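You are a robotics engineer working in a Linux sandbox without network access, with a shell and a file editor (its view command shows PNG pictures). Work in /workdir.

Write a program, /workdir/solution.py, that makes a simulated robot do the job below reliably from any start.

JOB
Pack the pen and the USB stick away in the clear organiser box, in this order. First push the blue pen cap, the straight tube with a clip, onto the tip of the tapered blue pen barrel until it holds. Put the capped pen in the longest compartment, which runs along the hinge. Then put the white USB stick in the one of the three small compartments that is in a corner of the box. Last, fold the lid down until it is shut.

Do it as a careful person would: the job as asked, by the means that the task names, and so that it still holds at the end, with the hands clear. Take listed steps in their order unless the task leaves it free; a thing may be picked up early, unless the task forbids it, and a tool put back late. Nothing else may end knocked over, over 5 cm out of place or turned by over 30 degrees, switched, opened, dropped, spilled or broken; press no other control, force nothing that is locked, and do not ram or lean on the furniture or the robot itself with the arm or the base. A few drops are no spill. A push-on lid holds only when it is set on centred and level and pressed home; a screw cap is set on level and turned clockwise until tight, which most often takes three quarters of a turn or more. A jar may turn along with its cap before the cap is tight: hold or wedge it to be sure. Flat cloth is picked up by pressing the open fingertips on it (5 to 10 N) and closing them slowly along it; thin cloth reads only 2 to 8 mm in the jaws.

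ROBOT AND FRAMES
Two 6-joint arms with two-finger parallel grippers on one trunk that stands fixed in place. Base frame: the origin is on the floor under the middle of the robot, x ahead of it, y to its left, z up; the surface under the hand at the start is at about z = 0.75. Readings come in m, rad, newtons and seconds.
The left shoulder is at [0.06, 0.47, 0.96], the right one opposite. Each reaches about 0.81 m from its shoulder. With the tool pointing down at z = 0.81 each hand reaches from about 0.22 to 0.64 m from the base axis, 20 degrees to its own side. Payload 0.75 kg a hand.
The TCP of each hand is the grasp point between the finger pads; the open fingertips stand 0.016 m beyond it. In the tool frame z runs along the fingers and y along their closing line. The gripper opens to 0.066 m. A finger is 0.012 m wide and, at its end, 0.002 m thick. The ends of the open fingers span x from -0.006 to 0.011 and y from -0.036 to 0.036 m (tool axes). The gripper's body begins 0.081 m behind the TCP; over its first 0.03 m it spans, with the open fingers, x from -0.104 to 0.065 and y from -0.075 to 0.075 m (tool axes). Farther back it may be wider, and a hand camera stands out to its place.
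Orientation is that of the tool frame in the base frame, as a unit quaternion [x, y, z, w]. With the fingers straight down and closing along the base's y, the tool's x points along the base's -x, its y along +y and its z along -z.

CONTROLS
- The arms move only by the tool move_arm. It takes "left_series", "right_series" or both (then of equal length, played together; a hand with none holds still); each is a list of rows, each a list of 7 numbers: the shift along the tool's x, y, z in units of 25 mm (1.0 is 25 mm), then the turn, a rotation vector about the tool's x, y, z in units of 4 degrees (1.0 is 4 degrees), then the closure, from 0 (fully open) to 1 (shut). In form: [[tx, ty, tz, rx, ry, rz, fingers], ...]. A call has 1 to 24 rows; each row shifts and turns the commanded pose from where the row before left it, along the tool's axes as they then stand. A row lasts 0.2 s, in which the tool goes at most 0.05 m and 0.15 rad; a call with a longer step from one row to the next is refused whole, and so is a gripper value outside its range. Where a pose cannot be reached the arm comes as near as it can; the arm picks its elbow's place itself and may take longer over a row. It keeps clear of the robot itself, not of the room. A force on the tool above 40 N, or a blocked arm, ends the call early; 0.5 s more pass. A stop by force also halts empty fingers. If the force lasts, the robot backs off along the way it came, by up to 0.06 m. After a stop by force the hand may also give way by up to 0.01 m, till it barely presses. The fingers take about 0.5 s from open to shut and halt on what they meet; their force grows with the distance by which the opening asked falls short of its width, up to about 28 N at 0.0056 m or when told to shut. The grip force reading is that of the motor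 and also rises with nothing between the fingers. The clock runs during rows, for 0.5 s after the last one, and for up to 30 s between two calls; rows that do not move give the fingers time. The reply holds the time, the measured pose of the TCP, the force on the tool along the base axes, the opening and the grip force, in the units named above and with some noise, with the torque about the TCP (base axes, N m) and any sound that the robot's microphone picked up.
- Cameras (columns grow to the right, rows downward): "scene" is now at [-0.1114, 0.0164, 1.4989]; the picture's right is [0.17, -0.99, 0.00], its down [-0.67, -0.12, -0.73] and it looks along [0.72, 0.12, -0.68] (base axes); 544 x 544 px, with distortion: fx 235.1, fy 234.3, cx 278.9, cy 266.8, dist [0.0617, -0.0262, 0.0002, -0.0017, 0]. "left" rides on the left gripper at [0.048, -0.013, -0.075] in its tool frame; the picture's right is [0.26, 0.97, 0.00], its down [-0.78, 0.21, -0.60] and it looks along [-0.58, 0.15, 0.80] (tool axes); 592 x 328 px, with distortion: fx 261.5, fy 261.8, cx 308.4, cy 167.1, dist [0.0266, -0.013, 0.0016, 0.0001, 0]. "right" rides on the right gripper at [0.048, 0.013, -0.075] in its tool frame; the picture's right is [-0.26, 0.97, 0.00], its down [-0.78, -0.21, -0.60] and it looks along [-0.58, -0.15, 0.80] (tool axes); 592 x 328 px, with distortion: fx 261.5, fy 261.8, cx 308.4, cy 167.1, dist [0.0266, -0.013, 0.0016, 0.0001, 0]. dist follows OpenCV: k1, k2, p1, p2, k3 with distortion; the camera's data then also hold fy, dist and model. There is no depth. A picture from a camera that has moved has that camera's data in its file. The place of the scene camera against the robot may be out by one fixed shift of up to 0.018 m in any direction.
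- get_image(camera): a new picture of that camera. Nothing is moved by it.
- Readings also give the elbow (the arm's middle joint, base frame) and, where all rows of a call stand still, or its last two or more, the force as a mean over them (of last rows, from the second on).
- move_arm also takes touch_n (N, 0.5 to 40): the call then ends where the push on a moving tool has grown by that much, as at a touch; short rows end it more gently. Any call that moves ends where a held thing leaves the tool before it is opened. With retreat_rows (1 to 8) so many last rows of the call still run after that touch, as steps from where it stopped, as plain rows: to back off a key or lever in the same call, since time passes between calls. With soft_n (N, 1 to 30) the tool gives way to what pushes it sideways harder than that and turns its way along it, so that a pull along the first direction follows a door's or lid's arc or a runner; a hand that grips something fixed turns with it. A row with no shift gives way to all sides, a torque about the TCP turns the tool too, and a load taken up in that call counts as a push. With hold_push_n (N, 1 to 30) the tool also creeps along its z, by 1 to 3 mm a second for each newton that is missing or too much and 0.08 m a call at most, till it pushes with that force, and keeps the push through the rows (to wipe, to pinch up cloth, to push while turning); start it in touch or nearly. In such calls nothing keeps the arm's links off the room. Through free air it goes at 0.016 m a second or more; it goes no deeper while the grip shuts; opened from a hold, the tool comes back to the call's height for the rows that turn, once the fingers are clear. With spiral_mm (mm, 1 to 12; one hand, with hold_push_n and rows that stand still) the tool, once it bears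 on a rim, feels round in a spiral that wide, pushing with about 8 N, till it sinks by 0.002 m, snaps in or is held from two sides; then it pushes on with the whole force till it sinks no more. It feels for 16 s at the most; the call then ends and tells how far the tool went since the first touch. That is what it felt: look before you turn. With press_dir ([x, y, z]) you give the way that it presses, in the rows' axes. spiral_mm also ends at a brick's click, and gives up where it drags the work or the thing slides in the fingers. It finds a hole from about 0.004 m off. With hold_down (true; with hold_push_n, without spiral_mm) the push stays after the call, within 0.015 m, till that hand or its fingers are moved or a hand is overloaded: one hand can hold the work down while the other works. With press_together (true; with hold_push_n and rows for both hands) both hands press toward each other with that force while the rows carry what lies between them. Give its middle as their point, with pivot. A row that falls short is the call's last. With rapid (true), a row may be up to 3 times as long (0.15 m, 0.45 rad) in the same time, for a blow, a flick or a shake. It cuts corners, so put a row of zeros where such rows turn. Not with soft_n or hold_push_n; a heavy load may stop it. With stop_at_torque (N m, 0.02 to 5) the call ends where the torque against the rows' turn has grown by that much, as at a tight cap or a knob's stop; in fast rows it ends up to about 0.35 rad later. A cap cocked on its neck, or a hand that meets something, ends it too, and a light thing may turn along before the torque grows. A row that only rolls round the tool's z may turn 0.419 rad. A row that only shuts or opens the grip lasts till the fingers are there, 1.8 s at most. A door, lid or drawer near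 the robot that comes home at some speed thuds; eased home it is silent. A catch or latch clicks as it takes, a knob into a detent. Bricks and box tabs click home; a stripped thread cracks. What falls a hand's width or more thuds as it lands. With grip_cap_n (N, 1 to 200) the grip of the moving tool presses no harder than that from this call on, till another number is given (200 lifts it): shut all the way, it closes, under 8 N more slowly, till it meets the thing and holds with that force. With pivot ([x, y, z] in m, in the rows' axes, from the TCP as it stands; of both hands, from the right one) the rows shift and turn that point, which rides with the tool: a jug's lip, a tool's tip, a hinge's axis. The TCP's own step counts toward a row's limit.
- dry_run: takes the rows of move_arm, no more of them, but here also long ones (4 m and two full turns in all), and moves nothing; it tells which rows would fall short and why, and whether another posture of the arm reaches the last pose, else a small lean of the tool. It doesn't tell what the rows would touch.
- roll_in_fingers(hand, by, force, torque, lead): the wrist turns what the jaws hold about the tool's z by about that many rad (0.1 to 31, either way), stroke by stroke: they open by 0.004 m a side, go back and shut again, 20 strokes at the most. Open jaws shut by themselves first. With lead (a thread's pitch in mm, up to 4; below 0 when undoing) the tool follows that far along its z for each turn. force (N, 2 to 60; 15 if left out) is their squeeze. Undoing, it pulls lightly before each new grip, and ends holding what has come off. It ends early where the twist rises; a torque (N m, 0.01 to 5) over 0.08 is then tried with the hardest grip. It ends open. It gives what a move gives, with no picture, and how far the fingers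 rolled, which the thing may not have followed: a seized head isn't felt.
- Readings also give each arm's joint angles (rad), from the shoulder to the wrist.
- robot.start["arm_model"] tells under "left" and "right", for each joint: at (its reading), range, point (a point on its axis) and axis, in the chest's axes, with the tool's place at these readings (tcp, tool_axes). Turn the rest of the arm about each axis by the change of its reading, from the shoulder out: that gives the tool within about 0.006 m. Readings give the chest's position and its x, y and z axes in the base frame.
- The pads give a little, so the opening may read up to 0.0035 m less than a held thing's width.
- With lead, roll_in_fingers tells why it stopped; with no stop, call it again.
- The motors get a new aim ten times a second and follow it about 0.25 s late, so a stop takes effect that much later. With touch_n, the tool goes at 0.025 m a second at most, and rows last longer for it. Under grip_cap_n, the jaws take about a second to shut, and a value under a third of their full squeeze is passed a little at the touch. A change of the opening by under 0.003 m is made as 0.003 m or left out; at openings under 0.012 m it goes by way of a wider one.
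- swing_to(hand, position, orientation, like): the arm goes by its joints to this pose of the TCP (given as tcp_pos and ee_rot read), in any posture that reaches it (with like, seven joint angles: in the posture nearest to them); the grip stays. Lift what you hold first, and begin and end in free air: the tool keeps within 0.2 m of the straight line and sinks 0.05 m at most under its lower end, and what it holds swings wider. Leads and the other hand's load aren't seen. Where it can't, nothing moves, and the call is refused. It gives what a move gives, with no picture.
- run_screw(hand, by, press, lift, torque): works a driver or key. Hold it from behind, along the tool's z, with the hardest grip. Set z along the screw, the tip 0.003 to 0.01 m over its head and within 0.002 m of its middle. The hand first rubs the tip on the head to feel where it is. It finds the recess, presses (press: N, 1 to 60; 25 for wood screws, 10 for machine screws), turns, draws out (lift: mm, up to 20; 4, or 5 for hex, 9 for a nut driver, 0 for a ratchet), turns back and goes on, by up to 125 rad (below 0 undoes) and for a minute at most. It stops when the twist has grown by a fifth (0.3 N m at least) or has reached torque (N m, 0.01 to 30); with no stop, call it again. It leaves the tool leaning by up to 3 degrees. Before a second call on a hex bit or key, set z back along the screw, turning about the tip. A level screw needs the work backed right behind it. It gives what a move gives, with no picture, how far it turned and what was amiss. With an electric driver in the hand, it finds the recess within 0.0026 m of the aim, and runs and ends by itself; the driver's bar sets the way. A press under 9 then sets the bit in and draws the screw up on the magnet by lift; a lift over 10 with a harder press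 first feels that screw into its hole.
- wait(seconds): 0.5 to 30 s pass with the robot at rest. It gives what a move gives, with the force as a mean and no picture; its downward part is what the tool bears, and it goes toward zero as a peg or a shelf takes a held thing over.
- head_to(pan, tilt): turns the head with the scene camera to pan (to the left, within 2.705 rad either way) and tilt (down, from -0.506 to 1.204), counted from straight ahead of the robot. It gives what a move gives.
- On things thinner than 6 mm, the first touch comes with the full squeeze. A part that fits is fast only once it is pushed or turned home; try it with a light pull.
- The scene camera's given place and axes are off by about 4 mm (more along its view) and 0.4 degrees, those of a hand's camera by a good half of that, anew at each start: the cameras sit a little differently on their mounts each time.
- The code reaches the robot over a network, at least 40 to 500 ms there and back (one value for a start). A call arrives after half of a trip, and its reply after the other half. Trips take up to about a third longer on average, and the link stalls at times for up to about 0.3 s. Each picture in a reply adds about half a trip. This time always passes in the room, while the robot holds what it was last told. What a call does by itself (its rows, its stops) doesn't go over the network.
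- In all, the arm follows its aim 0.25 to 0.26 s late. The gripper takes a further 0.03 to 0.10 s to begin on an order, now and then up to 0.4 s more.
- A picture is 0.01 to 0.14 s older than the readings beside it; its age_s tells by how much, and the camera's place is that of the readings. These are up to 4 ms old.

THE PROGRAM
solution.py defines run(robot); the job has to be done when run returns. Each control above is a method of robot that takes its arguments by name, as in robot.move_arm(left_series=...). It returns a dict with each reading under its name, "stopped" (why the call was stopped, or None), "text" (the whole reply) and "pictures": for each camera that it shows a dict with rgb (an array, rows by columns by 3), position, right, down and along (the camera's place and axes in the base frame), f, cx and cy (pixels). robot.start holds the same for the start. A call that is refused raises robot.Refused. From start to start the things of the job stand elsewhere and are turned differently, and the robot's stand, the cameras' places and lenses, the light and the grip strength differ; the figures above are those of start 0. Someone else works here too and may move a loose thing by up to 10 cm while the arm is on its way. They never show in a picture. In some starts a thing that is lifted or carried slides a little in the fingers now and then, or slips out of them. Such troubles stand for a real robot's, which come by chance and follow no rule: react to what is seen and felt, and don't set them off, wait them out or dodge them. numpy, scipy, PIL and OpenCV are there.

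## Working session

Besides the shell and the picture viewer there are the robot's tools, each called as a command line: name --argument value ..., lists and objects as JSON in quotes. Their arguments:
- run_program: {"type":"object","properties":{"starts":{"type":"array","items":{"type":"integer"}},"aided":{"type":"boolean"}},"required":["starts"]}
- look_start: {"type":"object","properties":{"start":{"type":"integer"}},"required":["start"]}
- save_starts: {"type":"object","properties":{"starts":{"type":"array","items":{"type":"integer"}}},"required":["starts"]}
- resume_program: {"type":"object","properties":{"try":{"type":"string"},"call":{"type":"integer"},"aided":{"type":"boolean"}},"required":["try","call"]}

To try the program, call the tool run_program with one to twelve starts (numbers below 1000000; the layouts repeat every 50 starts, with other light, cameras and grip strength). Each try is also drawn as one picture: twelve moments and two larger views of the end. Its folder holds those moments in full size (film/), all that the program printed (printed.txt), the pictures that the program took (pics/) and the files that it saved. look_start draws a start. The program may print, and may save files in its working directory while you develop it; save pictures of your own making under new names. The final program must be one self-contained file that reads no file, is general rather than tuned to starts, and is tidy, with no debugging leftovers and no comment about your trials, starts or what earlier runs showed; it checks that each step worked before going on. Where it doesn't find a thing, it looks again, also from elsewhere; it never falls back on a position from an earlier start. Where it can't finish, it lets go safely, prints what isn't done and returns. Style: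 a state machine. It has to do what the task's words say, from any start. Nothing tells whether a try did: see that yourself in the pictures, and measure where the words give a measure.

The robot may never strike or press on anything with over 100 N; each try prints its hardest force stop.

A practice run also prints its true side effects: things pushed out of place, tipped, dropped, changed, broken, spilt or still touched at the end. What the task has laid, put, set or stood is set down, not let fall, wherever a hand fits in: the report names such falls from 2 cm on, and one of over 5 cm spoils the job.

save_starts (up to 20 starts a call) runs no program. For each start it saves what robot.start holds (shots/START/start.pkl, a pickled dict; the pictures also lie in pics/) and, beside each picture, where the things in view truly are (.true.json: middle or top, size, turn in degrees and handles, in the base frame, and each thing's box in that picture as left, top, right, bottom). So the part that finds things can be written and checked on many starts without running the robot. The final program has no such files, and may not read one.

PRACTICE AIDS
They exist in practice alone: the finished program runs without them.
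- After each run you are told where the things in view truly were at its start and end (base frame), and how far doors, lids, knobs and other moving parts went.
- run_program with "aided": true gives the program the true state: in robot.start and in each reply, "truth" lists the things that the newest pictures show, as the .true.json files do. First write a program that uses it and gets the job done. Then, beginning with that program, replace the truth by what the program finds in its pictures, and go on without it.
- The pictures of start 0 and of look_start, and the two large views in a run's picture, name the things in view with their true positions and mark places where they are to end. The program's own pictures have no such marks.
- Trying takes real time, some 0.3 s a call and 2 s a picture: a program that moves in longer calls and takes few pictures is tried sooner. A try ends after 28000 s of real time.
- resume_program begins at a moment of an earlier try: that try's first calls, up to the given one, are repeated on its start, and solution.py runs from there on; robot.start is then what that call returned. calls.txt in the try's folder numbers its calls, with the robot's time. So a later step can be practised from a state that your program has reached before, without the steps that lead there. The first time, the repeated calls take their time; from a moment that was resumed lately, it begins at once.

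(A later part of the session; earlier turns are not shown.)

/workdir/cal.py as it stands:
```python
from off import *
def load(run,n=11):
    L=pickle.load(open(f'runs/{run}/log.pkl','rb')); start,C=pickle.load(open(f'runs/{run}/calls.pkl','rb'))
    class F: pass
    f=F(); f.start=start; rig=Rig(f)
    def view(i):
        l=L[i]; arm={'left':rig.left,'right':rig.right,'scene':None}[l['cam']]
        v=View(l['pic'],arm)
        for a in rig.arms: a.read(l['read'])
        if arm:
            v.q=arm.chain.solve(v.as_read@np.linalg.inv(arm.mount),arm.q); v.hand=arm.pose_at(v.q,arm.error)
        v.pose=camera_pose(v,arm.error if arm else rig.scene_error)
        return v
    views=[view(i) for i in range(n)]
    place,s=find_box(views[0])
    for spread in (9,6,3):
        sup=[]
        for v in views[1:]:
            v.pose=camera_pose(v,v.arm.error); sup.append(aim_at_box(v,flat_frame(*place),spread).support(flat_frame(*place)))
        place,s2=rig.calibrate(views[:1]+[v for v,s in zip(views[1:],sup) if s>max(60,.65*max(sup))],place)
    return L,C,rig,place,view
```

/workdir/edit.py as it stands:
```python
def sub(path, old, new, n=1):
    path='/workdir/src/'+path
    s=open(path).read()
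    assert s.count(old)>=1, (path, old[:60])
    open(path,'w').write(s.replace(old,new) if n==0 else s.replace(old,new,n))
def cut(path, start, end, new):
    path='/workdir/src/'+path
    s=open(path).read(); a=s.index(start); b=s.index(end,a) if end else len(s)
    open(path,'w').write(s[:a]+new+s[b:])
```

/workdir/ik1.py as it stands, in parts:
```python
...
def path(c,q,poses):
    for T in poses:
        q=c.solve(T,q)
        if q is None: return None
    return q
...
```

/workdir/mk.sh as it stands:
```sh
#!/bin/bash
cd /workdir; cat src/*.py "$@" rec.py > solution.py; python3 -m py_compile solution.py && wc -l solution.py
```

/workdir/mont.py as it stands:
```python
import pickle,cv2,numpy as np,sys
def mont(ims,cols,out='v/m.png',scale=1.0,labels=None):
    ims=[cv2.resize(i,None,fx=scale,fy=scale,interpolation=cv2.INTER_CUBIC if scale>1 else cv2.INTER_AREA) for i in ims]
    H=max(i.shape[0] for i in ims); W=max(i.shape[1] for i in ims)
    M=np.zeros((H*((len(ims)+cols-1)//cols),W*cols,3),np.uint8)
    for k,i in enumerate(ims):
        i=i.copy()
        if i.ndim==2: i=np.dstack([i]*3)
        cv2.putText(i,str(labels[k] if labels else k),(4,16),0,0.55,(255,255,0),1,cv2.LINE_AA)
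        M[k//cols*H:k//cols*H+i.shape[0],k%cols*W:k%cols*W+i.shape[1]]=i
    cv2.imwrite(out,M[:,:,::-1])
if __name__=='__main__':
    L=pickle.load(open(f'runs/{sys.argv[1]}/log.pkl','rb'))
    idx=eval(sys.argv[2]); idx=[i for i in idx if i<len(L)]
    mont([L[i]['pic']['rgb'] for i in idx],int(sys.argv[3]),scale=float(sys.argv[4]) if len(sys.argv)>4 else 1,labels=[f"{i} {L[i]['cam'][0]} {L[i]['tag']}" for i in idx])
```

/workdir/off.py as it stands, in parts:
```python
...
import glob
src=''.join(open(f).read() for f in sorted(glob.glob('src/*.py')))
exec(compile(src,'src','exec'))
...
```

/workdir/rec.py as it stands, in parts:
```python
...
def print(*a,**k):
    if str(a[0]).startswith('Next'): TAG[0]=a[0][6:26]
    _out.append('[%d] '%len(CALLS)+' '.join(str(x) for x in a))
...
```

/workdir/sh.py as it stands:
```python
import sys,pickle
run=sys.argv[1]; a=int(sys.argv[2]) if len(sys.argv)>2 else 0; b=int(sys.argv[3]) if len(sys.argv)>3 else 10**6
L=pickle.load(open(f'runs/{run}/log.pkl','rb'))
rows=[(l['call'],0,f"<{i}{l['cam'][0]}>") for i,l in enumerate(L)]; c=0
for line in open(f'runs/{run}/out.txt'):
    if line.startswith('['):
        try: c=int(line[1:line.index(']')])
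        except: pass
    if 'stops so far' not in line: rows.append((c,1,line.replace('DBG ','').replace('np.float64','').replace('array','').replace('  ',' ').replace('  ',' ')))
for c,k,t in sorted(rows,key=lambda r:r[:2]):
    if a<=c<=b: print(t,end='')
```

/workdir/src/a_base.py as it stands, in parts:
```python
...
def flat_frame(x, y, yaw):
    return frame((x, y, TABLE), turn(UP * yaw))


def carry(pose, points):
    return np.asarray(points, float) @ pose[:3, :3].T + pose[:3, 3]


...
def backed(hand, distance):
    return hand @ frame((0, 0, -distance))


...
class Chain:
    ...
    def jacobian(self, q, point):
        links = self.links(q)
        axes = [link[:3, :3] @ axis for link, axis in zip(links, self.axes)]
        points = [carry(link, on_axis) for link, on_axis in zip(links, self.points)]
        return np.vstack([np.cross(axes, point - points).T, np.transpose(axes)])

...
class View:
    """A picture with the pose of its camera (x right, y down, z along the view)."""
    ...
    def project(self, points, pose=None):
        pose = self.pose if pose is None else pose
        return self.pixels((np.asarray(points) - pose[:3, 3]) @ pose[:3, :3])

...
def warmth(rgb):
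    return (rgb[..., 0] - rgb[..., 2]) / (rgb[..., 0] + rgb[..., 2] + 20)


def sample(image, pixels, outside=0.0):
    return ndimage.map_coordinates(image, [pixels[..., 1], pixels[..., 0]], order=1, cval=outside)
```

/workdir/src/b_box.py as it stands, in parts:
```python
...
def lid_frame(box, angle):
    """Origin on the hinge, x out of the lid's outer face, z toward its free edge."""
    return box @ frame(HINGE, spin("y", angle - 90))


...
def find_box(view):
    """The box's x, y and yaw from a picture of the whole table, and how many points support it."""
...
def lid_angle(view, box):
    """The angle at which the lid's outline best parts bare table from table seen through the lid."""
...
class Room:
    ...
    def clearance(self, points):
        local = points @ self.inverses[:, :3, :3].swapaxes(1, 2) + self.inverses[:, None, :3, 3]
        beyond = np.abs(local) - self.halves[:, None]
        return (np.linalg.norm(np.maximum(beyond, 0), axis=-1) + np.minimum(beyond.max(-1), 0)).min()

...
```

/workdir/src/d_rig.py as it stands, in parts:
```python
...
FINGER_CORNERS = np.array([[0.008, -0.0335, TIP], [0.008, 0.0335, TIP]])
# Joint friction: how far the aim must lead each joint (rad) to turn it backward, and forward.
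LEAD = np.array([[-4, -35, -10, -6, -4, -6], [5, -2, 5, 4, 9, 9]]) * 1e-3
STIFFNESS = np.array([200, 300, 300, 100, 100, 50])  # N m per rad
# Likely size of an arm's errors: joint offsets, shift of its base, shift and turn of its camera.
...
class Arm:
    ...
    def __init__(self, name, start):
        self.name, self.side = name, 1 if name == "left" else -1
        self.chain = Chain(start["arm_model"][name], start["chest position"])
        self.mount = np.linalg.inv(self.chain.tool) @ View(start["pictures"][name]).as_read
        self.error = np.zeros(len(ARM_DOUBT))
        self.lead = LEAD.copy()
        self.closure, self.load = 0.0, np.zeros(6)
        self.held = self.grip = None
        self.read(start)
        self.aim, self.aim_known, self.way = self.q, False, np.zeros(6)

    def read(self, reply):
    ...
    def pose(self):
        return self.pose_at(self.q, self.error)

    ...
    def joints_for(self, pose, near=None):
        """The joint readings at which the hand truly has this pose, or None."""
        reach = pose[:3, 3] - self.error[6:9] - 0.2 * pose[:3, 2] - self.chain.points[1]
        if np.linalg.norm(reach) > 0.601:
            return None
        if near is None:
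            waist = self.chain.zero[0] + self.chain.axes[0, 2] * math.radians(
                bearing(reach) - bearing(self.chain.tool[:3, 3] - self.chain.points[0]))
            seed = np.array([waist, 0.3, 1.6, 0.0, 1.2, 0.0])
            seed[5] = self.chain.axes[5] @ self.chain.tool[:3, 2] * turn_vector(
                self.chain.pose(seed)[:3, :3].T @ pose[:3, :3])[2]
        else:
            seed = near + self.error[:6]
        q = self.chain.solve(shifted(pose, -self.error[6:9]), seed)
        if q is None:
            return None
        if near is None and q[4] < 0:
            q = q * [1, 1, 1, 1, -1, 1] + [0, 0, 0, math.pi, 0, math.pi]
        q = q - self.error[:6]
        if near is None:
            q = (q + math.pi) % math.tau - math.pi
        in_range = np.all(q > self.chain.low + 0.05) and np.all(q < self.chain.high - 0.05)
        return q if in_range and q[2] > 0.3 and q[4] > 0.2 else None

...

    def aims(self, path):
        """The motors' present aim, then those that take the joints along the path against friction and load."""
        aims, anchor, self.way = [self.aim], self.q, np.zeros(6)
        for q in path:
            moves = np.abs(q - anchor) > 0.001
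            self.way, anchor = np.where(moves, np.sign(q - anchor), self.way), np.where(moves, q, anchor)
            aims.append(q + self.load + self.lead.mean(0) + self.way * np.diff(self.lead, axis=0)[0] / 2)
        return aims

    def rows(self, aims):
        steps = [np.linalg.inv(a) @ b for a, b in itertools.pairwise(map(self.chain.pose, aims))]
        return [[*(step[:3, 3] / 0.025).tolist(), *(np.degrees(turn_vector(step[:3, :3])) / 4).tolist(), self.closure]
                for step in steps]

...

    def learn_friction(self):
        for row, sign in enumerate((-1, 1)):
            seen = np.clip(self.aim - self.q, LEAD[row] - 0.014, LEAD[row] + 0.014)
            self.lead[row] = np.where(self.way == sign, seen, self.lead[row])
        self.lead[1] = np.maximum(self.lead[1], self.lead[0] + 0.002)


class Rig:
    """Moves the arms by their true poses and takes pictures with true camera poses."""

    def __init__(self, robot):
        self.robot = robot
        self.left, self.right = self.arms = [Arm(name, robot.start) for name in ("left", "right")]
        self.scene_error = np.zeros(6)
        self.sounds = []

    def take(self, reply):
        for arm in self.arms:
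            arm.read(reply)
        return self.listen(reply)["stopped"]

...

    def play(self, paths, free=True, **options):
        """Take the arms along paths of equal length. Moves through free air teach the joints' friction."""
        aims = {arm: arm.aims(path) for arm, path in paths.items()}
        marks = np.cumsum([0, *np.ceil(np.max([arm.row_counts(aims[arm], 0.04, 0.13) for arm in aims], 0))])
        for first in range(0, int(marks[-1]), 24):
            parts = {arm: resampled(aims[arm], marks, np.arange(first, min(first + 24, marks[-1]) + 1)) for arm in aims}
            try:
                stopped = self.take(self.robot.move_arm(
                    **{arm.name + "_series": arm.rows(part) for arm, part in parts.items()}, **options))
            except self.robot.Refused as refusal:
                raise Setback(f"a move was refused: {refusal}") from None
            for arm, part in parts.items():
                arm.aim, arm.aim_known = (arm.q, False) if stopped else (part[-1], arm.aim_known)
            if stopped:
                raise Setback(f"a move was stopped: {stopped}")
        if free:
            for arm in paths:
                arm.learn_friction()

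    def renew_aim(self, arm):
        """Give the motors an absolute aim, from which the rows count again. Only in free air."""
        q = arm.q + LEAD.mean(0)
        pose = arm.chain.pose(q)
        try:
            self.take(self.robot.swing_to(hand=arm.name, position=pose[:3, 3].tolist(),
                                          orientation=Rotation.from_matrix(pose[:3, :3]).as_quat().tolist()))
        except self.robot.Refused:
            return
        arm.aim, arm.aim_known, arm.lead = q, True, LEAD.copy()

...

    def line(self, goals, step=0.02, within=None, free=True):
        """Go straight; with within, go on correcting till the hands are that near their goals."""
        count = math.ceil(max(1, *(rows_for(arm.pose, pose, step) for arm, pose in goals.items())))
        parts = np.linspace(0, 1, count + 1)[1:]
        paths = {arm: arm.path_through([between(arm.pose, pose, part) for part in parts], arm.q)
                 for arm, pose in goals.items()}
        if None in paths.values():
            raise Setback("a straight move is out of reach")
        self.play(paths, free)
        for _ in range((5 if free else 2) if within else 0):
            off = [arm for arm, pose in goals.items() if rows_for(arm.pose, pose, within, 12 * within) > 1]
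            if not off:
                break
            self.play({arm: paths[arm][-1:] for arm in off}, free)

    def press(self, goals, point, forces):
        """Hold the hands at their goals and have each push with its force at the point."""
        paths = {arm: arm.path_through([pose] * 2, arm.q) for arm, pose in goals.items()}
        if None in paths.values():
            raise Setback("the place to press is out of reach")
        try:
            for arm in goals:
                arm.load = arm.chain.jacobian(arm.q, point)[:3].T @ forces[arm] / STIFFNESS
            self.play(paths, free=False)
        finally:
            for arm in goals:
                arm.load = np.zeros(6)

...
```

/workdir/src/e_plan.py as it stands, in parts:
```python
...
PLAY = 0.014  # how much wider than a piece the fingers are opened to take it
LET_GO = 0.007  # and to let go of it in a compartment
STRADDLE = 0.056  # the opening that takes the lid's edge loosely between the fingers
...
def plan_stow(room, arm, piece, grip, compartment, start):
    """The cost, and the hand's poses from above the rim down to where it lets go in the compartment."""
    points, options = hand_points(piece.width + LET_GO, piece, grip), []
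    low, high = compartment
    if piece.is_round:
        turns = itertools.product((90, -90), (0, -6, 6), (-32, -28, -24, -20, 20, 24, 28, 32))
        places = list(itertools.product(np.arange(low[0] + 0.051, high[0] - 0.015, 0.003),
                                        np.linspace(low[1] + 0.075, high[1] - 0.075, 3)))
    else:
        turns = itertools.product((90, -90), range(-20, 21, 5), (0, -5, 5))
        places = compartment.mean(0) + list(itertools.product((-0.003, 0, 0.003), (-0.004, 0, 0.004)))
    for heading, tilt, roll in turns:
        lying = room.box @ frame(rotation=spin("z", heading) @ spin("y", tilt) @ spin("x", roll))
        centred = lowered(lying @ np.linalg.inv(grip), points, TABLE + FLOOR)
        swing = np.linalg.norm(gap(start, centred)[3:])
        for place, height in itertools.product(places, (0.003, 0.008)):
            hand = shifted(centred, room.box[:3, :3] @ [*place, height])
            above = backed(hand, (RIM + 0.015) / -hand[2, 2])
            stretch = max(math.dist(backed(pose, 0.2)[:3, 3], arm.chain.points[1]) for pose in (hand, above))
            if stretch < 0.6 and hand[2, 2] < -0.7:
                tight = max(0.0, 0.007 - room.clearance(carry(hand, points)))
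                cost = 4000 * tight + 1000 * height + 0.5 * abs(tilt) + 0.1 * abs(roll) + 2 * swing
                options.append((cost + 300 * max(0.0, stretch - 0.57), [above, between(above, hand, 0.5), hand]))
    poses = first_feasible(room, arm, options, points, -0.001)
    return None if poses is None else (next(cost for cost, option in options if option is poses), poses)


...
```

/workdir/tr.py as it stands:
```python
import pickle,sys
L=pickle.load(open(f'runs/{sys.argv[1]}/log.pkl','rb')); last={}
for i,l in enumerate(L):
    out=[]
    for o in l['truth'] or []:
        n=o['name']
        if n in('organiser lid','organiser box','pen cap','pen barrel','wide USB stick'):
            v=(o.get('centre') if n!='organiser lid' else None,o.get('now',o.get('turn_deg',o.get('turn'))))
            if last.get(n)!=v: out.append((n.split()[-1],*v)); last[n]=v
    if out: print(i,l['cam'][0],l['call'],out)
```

View /workdir/v/m.png

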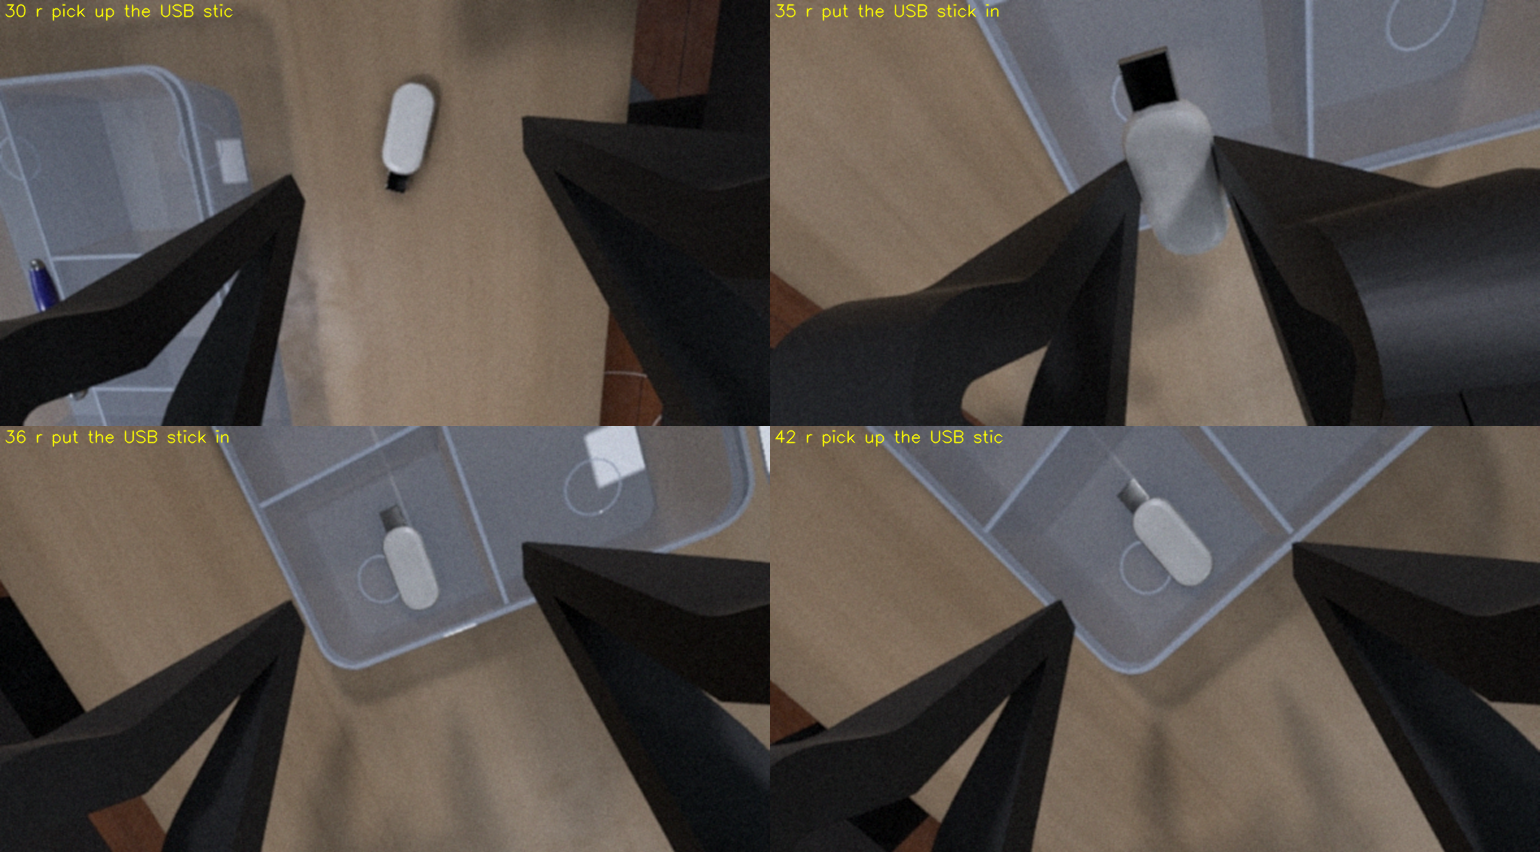

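```bash
cd /workdir; python3 sh.py 016_start7 95 150 | grep -v "DBG bring\|DBG press" | cut -c1-200; python3 tr.py 016_start7 | cut -c1-200; echo; python3 sh.py 016_start13 95 160 | cut -c1-200;  python3 tr.py 016_start13 | cut -c1-200
```

```text
<26s><27r>[98] above [(([0.001 , 0.0001, 0.0088]), 143), (([-0.0008, 0.0005, -0.0001]), 36)]
[101] down [ 0.1 -0. -0.6 -1.4 4.9 -0.1] [11.4 11. -4.9]
<28r>[108] patch [ 0.5406 -0.0752 0.757 ] 0.0967 0.0124 0.27
[108] Next: pick up the USB stick.
<29s>[110] box [0.0003 0.  0.004 ] 145
[110] hints [(([ 0.371, -0.362]), 0.3)]
<30r>[112] patch [ 0.3677 -0.3604 0.757 ] 0.0487 0.0218 0.39
[112] lying [ 0.3632 -0.3625 0.7555] -154.2810026952858
<31r>[114] again [[0. 0.]] [0.12]
[115] Setback: a straight move is out of reach.
[117] Next: pick up the USB stick.
<32s>[118] box [0.0002 0.0001 0.003 ] 143
[118] hints [(([ 0.371, -0.362]), 0.3)]
<33r>[123] patch [ 0.3673 -0.3602 0.757 ] 0.0489 0.0221 0.36
[123] lying [ 0.3628 -0.3624 0.7555] -153.7984138063473
<34r>[126] again [[-0.0007 0.0013]] [0.43]
[131] touch [-1.2 -0.1 -0.3 1.5 2.8 1. ] [-3.1 -1. 2.6]
[133] on [ 0.3 0.5 0.2 1.9 0.9 -1. ]
[134] opening 0.0227 32.9
<35r>[136] Next: put the USB stick in the corner compartment.
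<36s>[137] box [0.0004 0.0001 0.0031] 143
[137] stow right 19.289849647842374 0.004863089195035165
<37s><38r>[140] above [(([ 0.0001, -0.0002, 0.0004]), 119), (([-0.0003, 0. , 0.0007]), 86)]
[147] down [-1. -1.5 -1.8 -4.4 3.1 0.2] [14.6 14.3 -6.2]
0 s 5 [('barrel', [0.29, -0.05, 0.756], None), ('stick', [0.359, -0.362, 0.755], None), ('lid', None, 86.0), ('cap', [0.259, 0.1, 0.758], None), ('box', [0.457, 0.02, 0.777], None)]
14 l 42 [('cap', [0.259, 0.101, 0.788], None)]
15 s 44 [('cap', [0.249, 0.3, 0.8], None)]
16 r 46 [('cap', [0.249, 0.301, 0.8], None)]
17 r 48 [('cap', [0.249, 0.301, 0.801], None)]
18 r 59 [('barrel', [0.29, -0.05, 0.785], None), ('cap', [0.248, 0.301, 0.801], None)]
19 l 64 [('barrel', [0.273, 0.018, 0.83], None), ('cap', [0.227, 0.04, 0.837], None)]
21 l 69 [('barrel', [0.276, 0.019, 0.824], None), ('cap', [0.23, 0.044, 0.835], None)]
22 r 70 [('cap', [0.23, 0.043, 0.835], None)]
23 l 81 [('barrel', [0.286, 0.041, 0.839], None), ('cap', [0.231, 0.041, 0.839], None)]
25 s 94 [('barrel', [0.274, 0.04, 0.838], None), ('cap', [0.231, 0.04, 0.839], None)]
26 s 97 [('barrel', [0.491, -0.089, 0.833], None), ('cap', [0.493, -0.046, 0.832], None)]
28 r 108 [('barrel', [0.535, -0.09, 0.759], None), ('cap', [0.537, -0.047, 0.759], None)]
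35 r 136 [('stick', [0.356, -0.361, 0.781], None)]
36 s 137 [('stick', [0.356, -0.361, 0.782], None)]
37 s 139 [('stick', [0.406, -0.114, 0.832], None)]
38 r 140 [('stick', [0.406, -0.113, 0.832], None)]
39 r 152 [('stick', [0.416, -0.114, 0.757], None)]
43 s 170 [('lid', None, -0.0)]

<26r>[99] patch [ 0.5317 -0.0742 0.757 ] 0.0972 0.0122 0.17
[99] Next: pick up the USB stick.
<27s>[101] box [ 0.0002 -0.  0.0011] 167
[101] hints [(([ 0.355, -0.305]), 0.0)]
<28r>[103] patch [ 0.3506 -0.3035 0.757 ] 0.0489 0.0217 0.35
[103] lying [ 0.3544 -0.3067 0.7555] -40.38108158311058
<29r>[105] again [] []
[105] Setback: the USB stick is no longer where it was.
[108] Next: pick up the USB stick.
<30s>[109] box [ 0.0001 -0.  0.0015] 159
[109] hints [(([ 0.428, -0.335]), 0.1)]
<31r>[111] patch [ 0.423 -0.3329 0.757 ] 0.049 0.022 0.34
[111] lying [ 0.4268 -0.3362 0.7555] -41.08704383196767
<32r>[113] again [[-0.0017 0.0003]] [0.27]
[118] touch [-0.1 2.2 1. 2.3 -1.7 10.1] [-1.4 2.2 9.1]
[121] on [ 1. 1. 0.1 1.5 -3.3 -7. ]
[122] opening 0.0228 26.9
<33r>[124] Next: put the USB stick in the corner compartment.
<34s>[125] box [ 0.0001 -0.  0.0003] 166
[125] stow right 18.756729505570313 0.004863089195035165
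<35s><36r>[128] above [(([-0.0002, -0.0003, -0.0032]), 151), (([-0.0006, -0.0008, 0.0014]), 60)]
[134] down [-1.6 -0.4 -1.4 -1.9 4.5 -1.6] [-2.9 -3.3 0.5]
<37r>[139] patch [0.4684 0.0129 0.757 ] 0.0249 0.016 4.54
[139] patch [ 0.4136 -0.1058 0.757 ] 0.0486 0.0207 0.48
[139] Next: fold the lid down.
<38s>[141] box [0.0003 0.0001 0.0013] 163
[141] lid 87 0.9535805953684451
<39s><40l>[147] above [(([0.0003, 0. , 0.0022]), 164), (([ 0.0009, 0.0005, -0.0037]), 30)]
[150] fold [ 0.3 0.7 1.2 -2.9 -2. 8.1] [ 1.5 -1. 5.5]
[151] TEXT heard: thud
[153] Next: make sure that the lid is shut.
<41s>[154] box [-0.0002 -0.0005 0.0018] 73
[154] lid 103 0.162894604552844
0 s 5 [('barrel', [0.29, -0.05, 0.756], None), ('stick', [0.355, -0.309, 0.755], None), ('lid', None, 86.0), ('cap', [0.259, 0.1, 0.758], None), ('box', [0.457, 0.02, 0.777], None)]
14 l 41 [('cap', [0.26, 0.098, 0.79], None)]
15 s 43 [('cap', [0.255, 0.294, 0.801], None)]
16 r 45 [('cap', [0.255, 0.295, 0.801], None)]
18 r 57 [('barrel', [0.291, -0.049, 0.788], None)]
19 l 63 [('barrel', [0.278, 0.014, 0.826], None), ('cap', [0.23, 0.04, 0.833], None)]
21 l 71 [('barrel', [0.284, 0.042, 0.831], None), ('cap', [0.229, 0.042, 0.831], None)]
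23 s 84 [('barrel', [0.274, 0.042, 0.831], None), ('cap', [0.231, 0.041, 0.832], None)]
24 s 87 [('barrel', [0.482, -0.092, 0.832], None), ('cap', [0.483, -0.048, 0.832], None)]
25 r 88 [('barrel', [0.483, -0.092, 0.832], None)]
26 r 99 [('barrel', [0.531, -0.093, 0.759], None), ('cap', [0.531, -0.05, 0.759], None)]
29 r 105 [('stick', [0.427, -0.339, 0.755], None)]
33 r 124 [('stick', [0.425, -0.339, 0.782], None)]
35 s 127 [('stick', [0.407, -0.113, 0.835], None)]
37 r 139 [('stick', [0.413, -0.114, 0.757], None)]
41 s 154 [('stick', [0.412, -0.114, 0.757], None), ('lid', None, -0.0)]
```

```bash
cd /workdir; cp -r src v/src_016; cat edit.py; cat > e.py <<'EOF'
from edit import *
sub('d_rig.py','''# Joint friction: how far the aim must lead each joint (rad) to turn it backward, and forward.
LEAD = np.array([[-4, -35, -10, -6, -4, -6], [5, -2, 5, 4, 9, 9]]) * 1e-3
''','''# How far the aim must lead each joint against weight and friction, in rad, and in rad per metre of the weight's lever.
SAG_BY_LEVER = np.array([0, 52, 20, 78, 39, 0]) * 1e-3
FRICTION = np.array([2.8, 4.6, 7, 2.4, 3.8, 3.7]) * 1e-3
FRICTION_BY_LEVER = np.array([0, 32, 0, 0, 0, 0]) * 1e-3
''')
sub('d_rig.py','''        self.lead = LEAD.copy()
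''','')
sub('d_rig.py','''self.aim, self.aim_known, self.way = self.q, False, np.zeros(6)''','''self.aim, self.aim_known = self.q, False''')
cut('d_rig.py','    def aims(self, path):','    def rows(self, aims):','''    def aim_for(self, q, way=0):
        """The aim that brings the joints to rest at q when they turn that way (-1, 0 or 1 each)."""
        lever = self.chain.jacobian(q, backed(self.chain.pose(q), 0.1)[:3, 3])[2]
        return q + self.load + SAG_BY_LEVER * lever + way * (FRICTION + FRICTION_BY_LEVER * np.abs(lever))

    def aims(self, path):
        """The motors' present aim, then those that take the joints along the path."""
        aims, anchor, way = [self.aim], self.q, np.zeros(6)
        for q in path:
            moves = np.abs(q - anchor) > 0.002
            way, anchor = np.where(moves, np.sign(q - anchor), way), np.where(moves, q, anchor)
            aims.append(self.aim_for(q, way))
        return aims

''')
cut('d_rig.py','\n    def learn_friction(self):','\n\nclass Rig:','')
sub('d_rig.py','''    def play(self, paths, free=True, **options):
        """Take the arms along paths of equal length. Moves through free air teach the joints' friction."""''','''    def play(self, paths):
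        """Take the arms along paths of joint readings that are of equal length."""''')
sub('d_rig.py','''                stopped = self.take(self.robot.move_arm(
                    **{arm.name + "_series": arm.rows(part) for arm, part in parts.items()}, **options))''','''                stopped = self.take(self.robot.move_arm(**{arm.name + "_series": arm.rows(parts[arm]) for arm in parts}))''')
sub('d_rig.py','''        if free:
            for arm in paths:
                arm.learn_friction()
''','')
sub('d_rig.py','q = arm.q + LEAD.mean(0)','q = arm.aim_for(arm.q)')
sub('d_rig.py','arm.aim, arm.aim_known, arm.lead = q, True, LEAD.copy()','arm.aim, arm.aim_known = q, True')
sub('d_rig.py','within=None, free=True):','within=None):')
sub('d_rig.py','''        self.play(paths, free)
        for _ in range((5 if free else 2) if within else 0):''','''        self.play(paths)
        for _ in range(3 if within else 0):''')
sub('d_rig.py','for arm in off}, free)','for arm in off})')
import re,glob
for f in glob.glob('src/*.py'):
    s=open(f).read(); open(f,'w').write(s.replace(', free=False',''))
EOF
python3 e.py; grep -n "within=" src/*.py | cut -c1-170; cat > t22.py <<'EOF'
from cal import *
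L,C,rig,place,view=load('016_start7')
a=rig.right
a.read(C[114][2]); print(a.q, a.chain.low,a.chain.high)
EOF
./mk.sh; cat off.py; python3 t22.py
```

```text
def sub(path, old, new, n=1):
    path='/workdir/src/'+path
    s=open(path).read()
    assert s.count(old)>=1, (path, old[:60])
    open(path,'w').write(s.replace(old,new) if n==0 else s.replace(old,new,n))
def cut(path, start, end, new):
    path='/workdir/src/'+path
    s=open(path).read(); a=s.index(start); b=s.index(end,a) if end else len(s)
    open(path,'w').write(s[:a]+new+s[b:])
src/d_rig.py:197:    def line(self, goals, step=0.02, within=None):
src/e_zcap.py:61:            self.rig.line({self.left: self.cap_hand()}, step=0.01, within=0.003)
src/e_zcap.py:62:            self.bring(*self.ABREAST, step=0.01, within=0.003)
src/e_zcap.py:75:        self.bring(-0.004, step=0.003, within=0.0008)
src/e_zcap.py:76:        self.bring(0.003, step=0.002, within=0.0012)
src/f_job.py:284:        rig.line({arm: backed(on, 0.006)}, step=0.008, within=0.0015)
src/f_job.py:308:        self.rig.line({arm: on}, within=0.001)
src/f_job.py:313:        rig.line({arm: poses[0]}, within=0.0015)
src/f_job.py:315:        rig.line({arm: poses[-1]}, step=0.006, within=0.0015)
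src/f_job.py:419:        rig.line({arm: poses[0]}, within=0.002)
src/f_job.py:423:        rig.line({arm: poses[-2]}, step=0.004, within=0.002)
src/f_job.py:443:        rig.line({arm: backed(on, 0.008)}, step=0.01, within=0.002)
1573 solution.py
import pickle,sys,numpy as np
np.set_printoptions(suppress=True,precision=4,linewidth=200)
import glob
src=''.join(open(f).read() for f in sorted(glob.glob('src/*.py')))
exec(compile(src,'src','exec'))
def mm(x): return np.round(np.array(x)*1000,1)
class Fake:
    def __init__(s,n=0): s.start=pickle.load(open(f'shots/{n}/start.pkl','rb'))
BOXES=[(x,y,0.) for x in(.457,.507) for y in(.02,.07,.12)]
from mont import mont
def vw(l):
    v=View(l['pic']); v.pose=l['pose']; v.hand=l['hand']; return v
def strip(v,c,ax,L=.05,W=.012,res=.0002):
    side=unit(np.cross(ax,c-v.pose[:3,3]))
    s=np.arange(-L,L,res); t=np.arange(-W,W,res)
    P=c+s[None,:,None]*ax+t[:,None,None]*side
    px=v.project(P).astype(np.float32)
    return cv2.remap(v.rgb,px[...,0],px[...,1],cv2.INTER_CUBIC)
[ 0.4394  0.1953  2.1477 -0.1327  0.813  -3.0223] [-3.0543 -1.8151  0.0349 -3.0543 -1.8326 -3.0543] [3.0543 1.2217 3.1067 3.0543 2.1991 3.0543]
```

```bash
cd /workdir; cat > e.py <<'EOF'
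from edit import *
sub('d_rig.py','''        in_range = np.all(q > self.chain.low + 0.05) and np.all(q < self.chain.high - 0.05)
''','''        margin = 0.1 if near is None else 0.02
        in_range = np.all(q > self.chain.low + margin) and np.all(q < self.chain.high - margin)
''')
sub('e_zcap.py','step=0.003, within=0.0008','step=0.003, within=0.0015')
sub('e_zcap.py','step=0.002, within=0.0012','step=0.002, within=0.002')
sub('e_plan.py','LET_GO = 0.007','LET_GO = 0.005')
sub('e_plan.py','itertools.product(places, (0.003, 0.008))','itertools.product(places, (0.005, 0.008))')
sub('e_plan.py','max(0.0, 0.007 - room.clearance(carry(hand, points)))','max(0.0, 0.009 - room.clearance(carry(hand, points)))')
sub('f_job.py','step=0.008, within=0.0015)','step=0.008, within=0.002)')
sub('f_job.py','self.rig.line({arm: on}, within=0.001)','self.rig.line({arm: on}, within=0.0015)')
EOF
python3 e.py; cat t8.py; cat > t23.py <<'EOF'
from cal import *
for run,idx in (('016_start16',None),('011_start1',None),('016_start10',None),('016_start15',None)):
    L=pickle.load(open(f'runs/{run}/log.pkl','rb'))
    print(run,[(i,[o.get('now') for o in l['truth'] or [] if o['name']=='organiser lid']) for i,l in enumerate(L) if l['cam']=='scene'])
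EOF
python3 t23.py
```

```text
from off import *
import json,time
job=Job(Fake(0)); L,R=job.arms; print(len(BODY),len(FINGER))
for b in BOXES:
    room=job.room=Room(np.array(b),86); out=[]; t0=time.time()
    for arm,P,lying in((L,CAP,frame((b[0]-.198,b[1]+.08,.7568))),(R,BARREL,frame((b[0]-.167,b[1]-.07,.756),spin('z',180)))):
        lk=plan_look(room,arm,lying[:3,3]); ps=plan_take(room,arm,P,lying,[0]); 
        out.append((lk is not None and round(np.degrees(np.arccos(unit(carry(lk,arm.mount[:3,3])-lying[:3,3])[2]))),ps and ps[-1][:3,2].round(2)))
        arm.held=P; arm.grip=np.linalg.inv(ps[-1])@lying
    m=job.joining_place(); print(b,out,m); H=job.pair_poses(m,SEATED)
    for arm,g in((L,L.grip@np.linalg.inv(CAP_IN_PEN)),(R,R.grip@np.linalg.inv(BARREL_IN_PEN))):
        p=plan_stow(room,arm,PEN,g,LONG_COMPARTMENT,H[arm])
        print('   ',arm.name,p and (round(p[0],1),p[1][-1][:3,2].round(2),mm(carry(np.linalg.inv(room.box)@p[1][-1]@g,[0,0,0])),mm([room.clearance(carry(h,hand_points(PEN.width+LET_GO,PEN,g))) for h in p[1]]),arm.joints_for(p[1][0])))
    print('   t',time.time()-t0)
for n in range(0,30,3):
    T={t['name']:t for t in json.load(open(f'shots/{n}/pics/000_scene.true.json'))['things']}
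    room=Room(np.r_[T['organiser box']['centre'][:2],0],86); u=T['wide USB stick']; lying=frame((*u['centre'][:2],.7555),spin('z',u['yaw'])); out=[]
    for turned in(0,180):
        ps=plan_take(room,R,STICK,lying,[turned])
        if not ps: out.append(None); continue
        g=np.linalg.inv(ps[-1])@lying; p=plan_stow(room,R,STICK,g,CORNER_COMPARTMENT,ps[-1])
        out.append((round(np.degrees(np.arccos(-ps[-1][2,2]))),float(mm(room.clearance(carry(ps[-1],hand_points(.038))))),p and (round(p[0]),float(mm(room.clearance(carry(p[1][-1],hand_points(.031,STICK,g))))),mm(carry(np.linalg.inv(room.box)@p[1][-1]@g,[0,0,0])).tolist())))
    print(n,out)
016_start16 [(0, [86.0]), (11, [86.0]), (15, [86.0]), (23, [86.0]), (24, [86.0]), (27, [191.8]), (28, [191.8]), (32, [191.8]), (33, [191.8]), (36, [191.8]), (37, [191.8]), (39, [191.8]), (40, [191.8]), (41, [191.8]), (43, [191.8]), (44, [191.8]), (45, [191.8]), (47, [191.8]), (48, [191.8]), (49, [191.8]), (51, [191.8]), (52, [191.8]), (53, [191.8]), (55, [191.8]), (56, [191.8]), (57, [191.8]), (59, [191.8]), (60, [191.8]), (61, [191.8]), (63, [191.8])]
011_start1 [(0, []), (11, []), (14, []), (27, []), (32, []), (33, []), (36, []), (41, []), (42, []), (45, []), (47, []), (49, []), (51, []), (53, []), (55, []), (57, []), (59, [])]
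016_start10 [(0, [86.0]), (11, [86.0]), (15, [86.0]), (23, [86.0]), (24, [86.0]), (27, [86.0]), (31, [86.0]), (32, [86.0]), (35, [86.0]), (36, [86.0]), (38, [-0.0]), (39, [-0.0]), (40, [-0.0])]
016_start15 [(0, [86.0]), (11, [86.0]), (15, [86.0]), (23, [86.0]), (24, [86.0]), (27, [86.0]), (31, [86.0]), (32, [86.0]), (35, [86.0]), (36, [86.0]), (38, [-0.0]), (39, [-0.0]), (40, [-0.0]), (41, [-0.0]), (42, [-0.0]), (43, [-0.0]), (44, [-0.0]), (45, [-0.0]), (46, [-0.0]), (47, [-0.0]), (48, [-0.0]), (49, [-0.0]), (50, [-0.0]), (51, [-0.0]), (52, [-0.0]), (53, [-0.0])]
```

```bash
cd /workdir; cat > t23.py <<'EOF'
from cal import *
import os
def lid_scores(view, box, angles):
    rows = [[y, z, np.sign(y), 0] for y in (-0.17, 0.17) for z in np.arange(0.06, 0.19, 0.008)]
    rows = np.array(rows + [[y, LID_LENGTH, 0, 1] for y in np.arange(-0.15, 0.151, 0.01)])
    outside, inside = (view.project([carry(lid_frame(box, angle), np.insert(rows[:, :2] + way * rows[:, 2:], 0, 0.005, 1))
                                     for angle in angles]) for way in (0.008, -0.006))
    rgb = cv2.GaussianBlur(view.rgb, (0, 0), 0.8)
    warmer, darker = (sample(image, outside) - sample(image, inside) for image in (warmth(rgb), -rgb[..., 2]))
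    return ((warmer > 0.04) & (darker > 0)).mean(1)
if __name__=='__main__':
  for run in sorted(os.listdir('runs')):
    if run[:3] not in('015','016','011'): continue
    L=pickle.load(open(f'runs/{run}/log.pkl','rb')); out=[]
    S=[(i,l) for i,l in enumerate(L) if l['cam']=='scene' and i>0]
    v=View(S[0][1]['pic']); v.pose=S[0][1]['pose']; place,_=find_box(v)
    for i,l in S[:10]:
        v=View(l['pic']); v.pose=l['pose']; box=flat_frame(*place)
        t=[o.get('now') for o in l['truth'] or [] if o['name']=='organiser lid']
        out.append('%s:%d/%d/%d'%(round(t[0]) if t else '?',100*lid_angle(v,box)[1],*100*lid_scores(v,box,[191.8,0])))
    print(run,*out)
EOF
python3 t23.py; python3 - <<'EOF'
import pickle
from mont import mont
L=pickle.load(open('runs/016_start16/log.pkl','rb'))
mont([L[i]['pic']['rgb'][60:400,100:440] for i in (11,27,36)]+[L[i]['pic']['rgb'] for i in (26,)],2,scale=2)
EOF
```

```text
011_start1 ?:82/0/52 ?:82/0/52 ?:81/0/40 ?:16/61/52 ?:17/63/52 ?:18/61/52 ?:17/63/52 ?:14/63/52 ?:12/63/52 ?:23/40/52
015_start3 86:92/0/41 86:92/0/44 86:92/0/33 86:84/0/36 86:92/0/43 86:93/0/36 86:79/0/35 86:92/0/41 86:82/0/41 0:18/0/53
015_start4 86:65/0/52 86:66/0/52 86:64/0/35 86:65/0/52 86:65/0/52 86:64/0/52 86:59/0/36 86:65/0/52 86:53/0/52 0:15/0/53
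015_start5 86:88/0/52 86:86/0/52 86:85/0/40 86:83/0/52 86:80/0/52 86:83/0/52 86:74/0/33 86:84/0/52 86:80/0/52 0:12/0/53
016_start10 86:89/0/52 86:89/0/52 86:90/0/35 86:84/0/52 86:89/1/52 86:89/0/52 86:81/0/52 86:89/0/52 86:81/1/52 0:4/0/53
016_start11 86:97/0/52 86:97/0/52 86:97/0/52 86:88/0/52 86:98/0/52 86:97/0/52 86:82/0/35 86:97/0/52 86:94/0/52 0:9/3/52
016_start12 86:84/0/52 86:85/0/52 86:86/0/35 86:82/0/52 86:85/1/52 86:86/0/52 86:77/0/40 86:86/0/52 86:76/0/52 0:0/0/53
016_start13 86:96/0/52 86:95/0/52 86:95/0/50 86:89/0/49 86:96/0/52 86:96/0/52 86:95/0/52 86:79/0/33 86:95/0/52 86:87/0/52
016_start14 86:95/0/52 86:95/0/52 86:95/0/50 86:87/0/49 86:96/0/52 86:95/0/35 86:81/4/36 86:98/0/52 86:88/0/52 0:25/0/52
016_start15 86:87/0/52 86:87/0/52 86:87/0/52 86:74/0/49 86:88/0/52 86:86/0/26 86:72/0/35 86:87/0/52 86:81/0/52 0:9/0/52
016_start16 86:71/1/52 86:74/1/52 86:72/1/49 86:70/1/52 192:13/43/49 192:14/43/50 192:15/43/52 192:0/26/27 192:16/43/47 192:13/43/49
016_start17 86:85/0/52 86:85/0/52 86:85/0/36 86:82/0/52 86:85/0/52 86:86/0/52 86:79/0/50 86:86/0/52 86:75/0/52 0:22/0/53
016_start6 86:64/0/52 86:64/0/52 86:65/0/49 86:65/0/52 86:64/0/52 86:63/0/27 86:57/0/38 86:66/0/50 86:64/0/52 86:64/0/52
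016_start7 86:86/0/52 86:84/0/52 86:81/0/52 86:77/0/47 86:85/0/52 86:85/0/52 86:83/0/52 86:72/7/33 86:81/0/52 86:75/0/52
016_start8 86:78/0/52 86:81/0/52 86:80/0/52 86:78/0/49 86:81/0/52 86:81/0/52 86:67/0/35 86:78/0/52 86:75/0/52 0:19/4/52
016_start9 86:93/0/52 86:93/0/52 86:92/0/44 86:85/0/52 86:93/0/52 86:93/0/43 86:81/0/41 86:93/0/52 86:85/0/52 0:11/1/52
```

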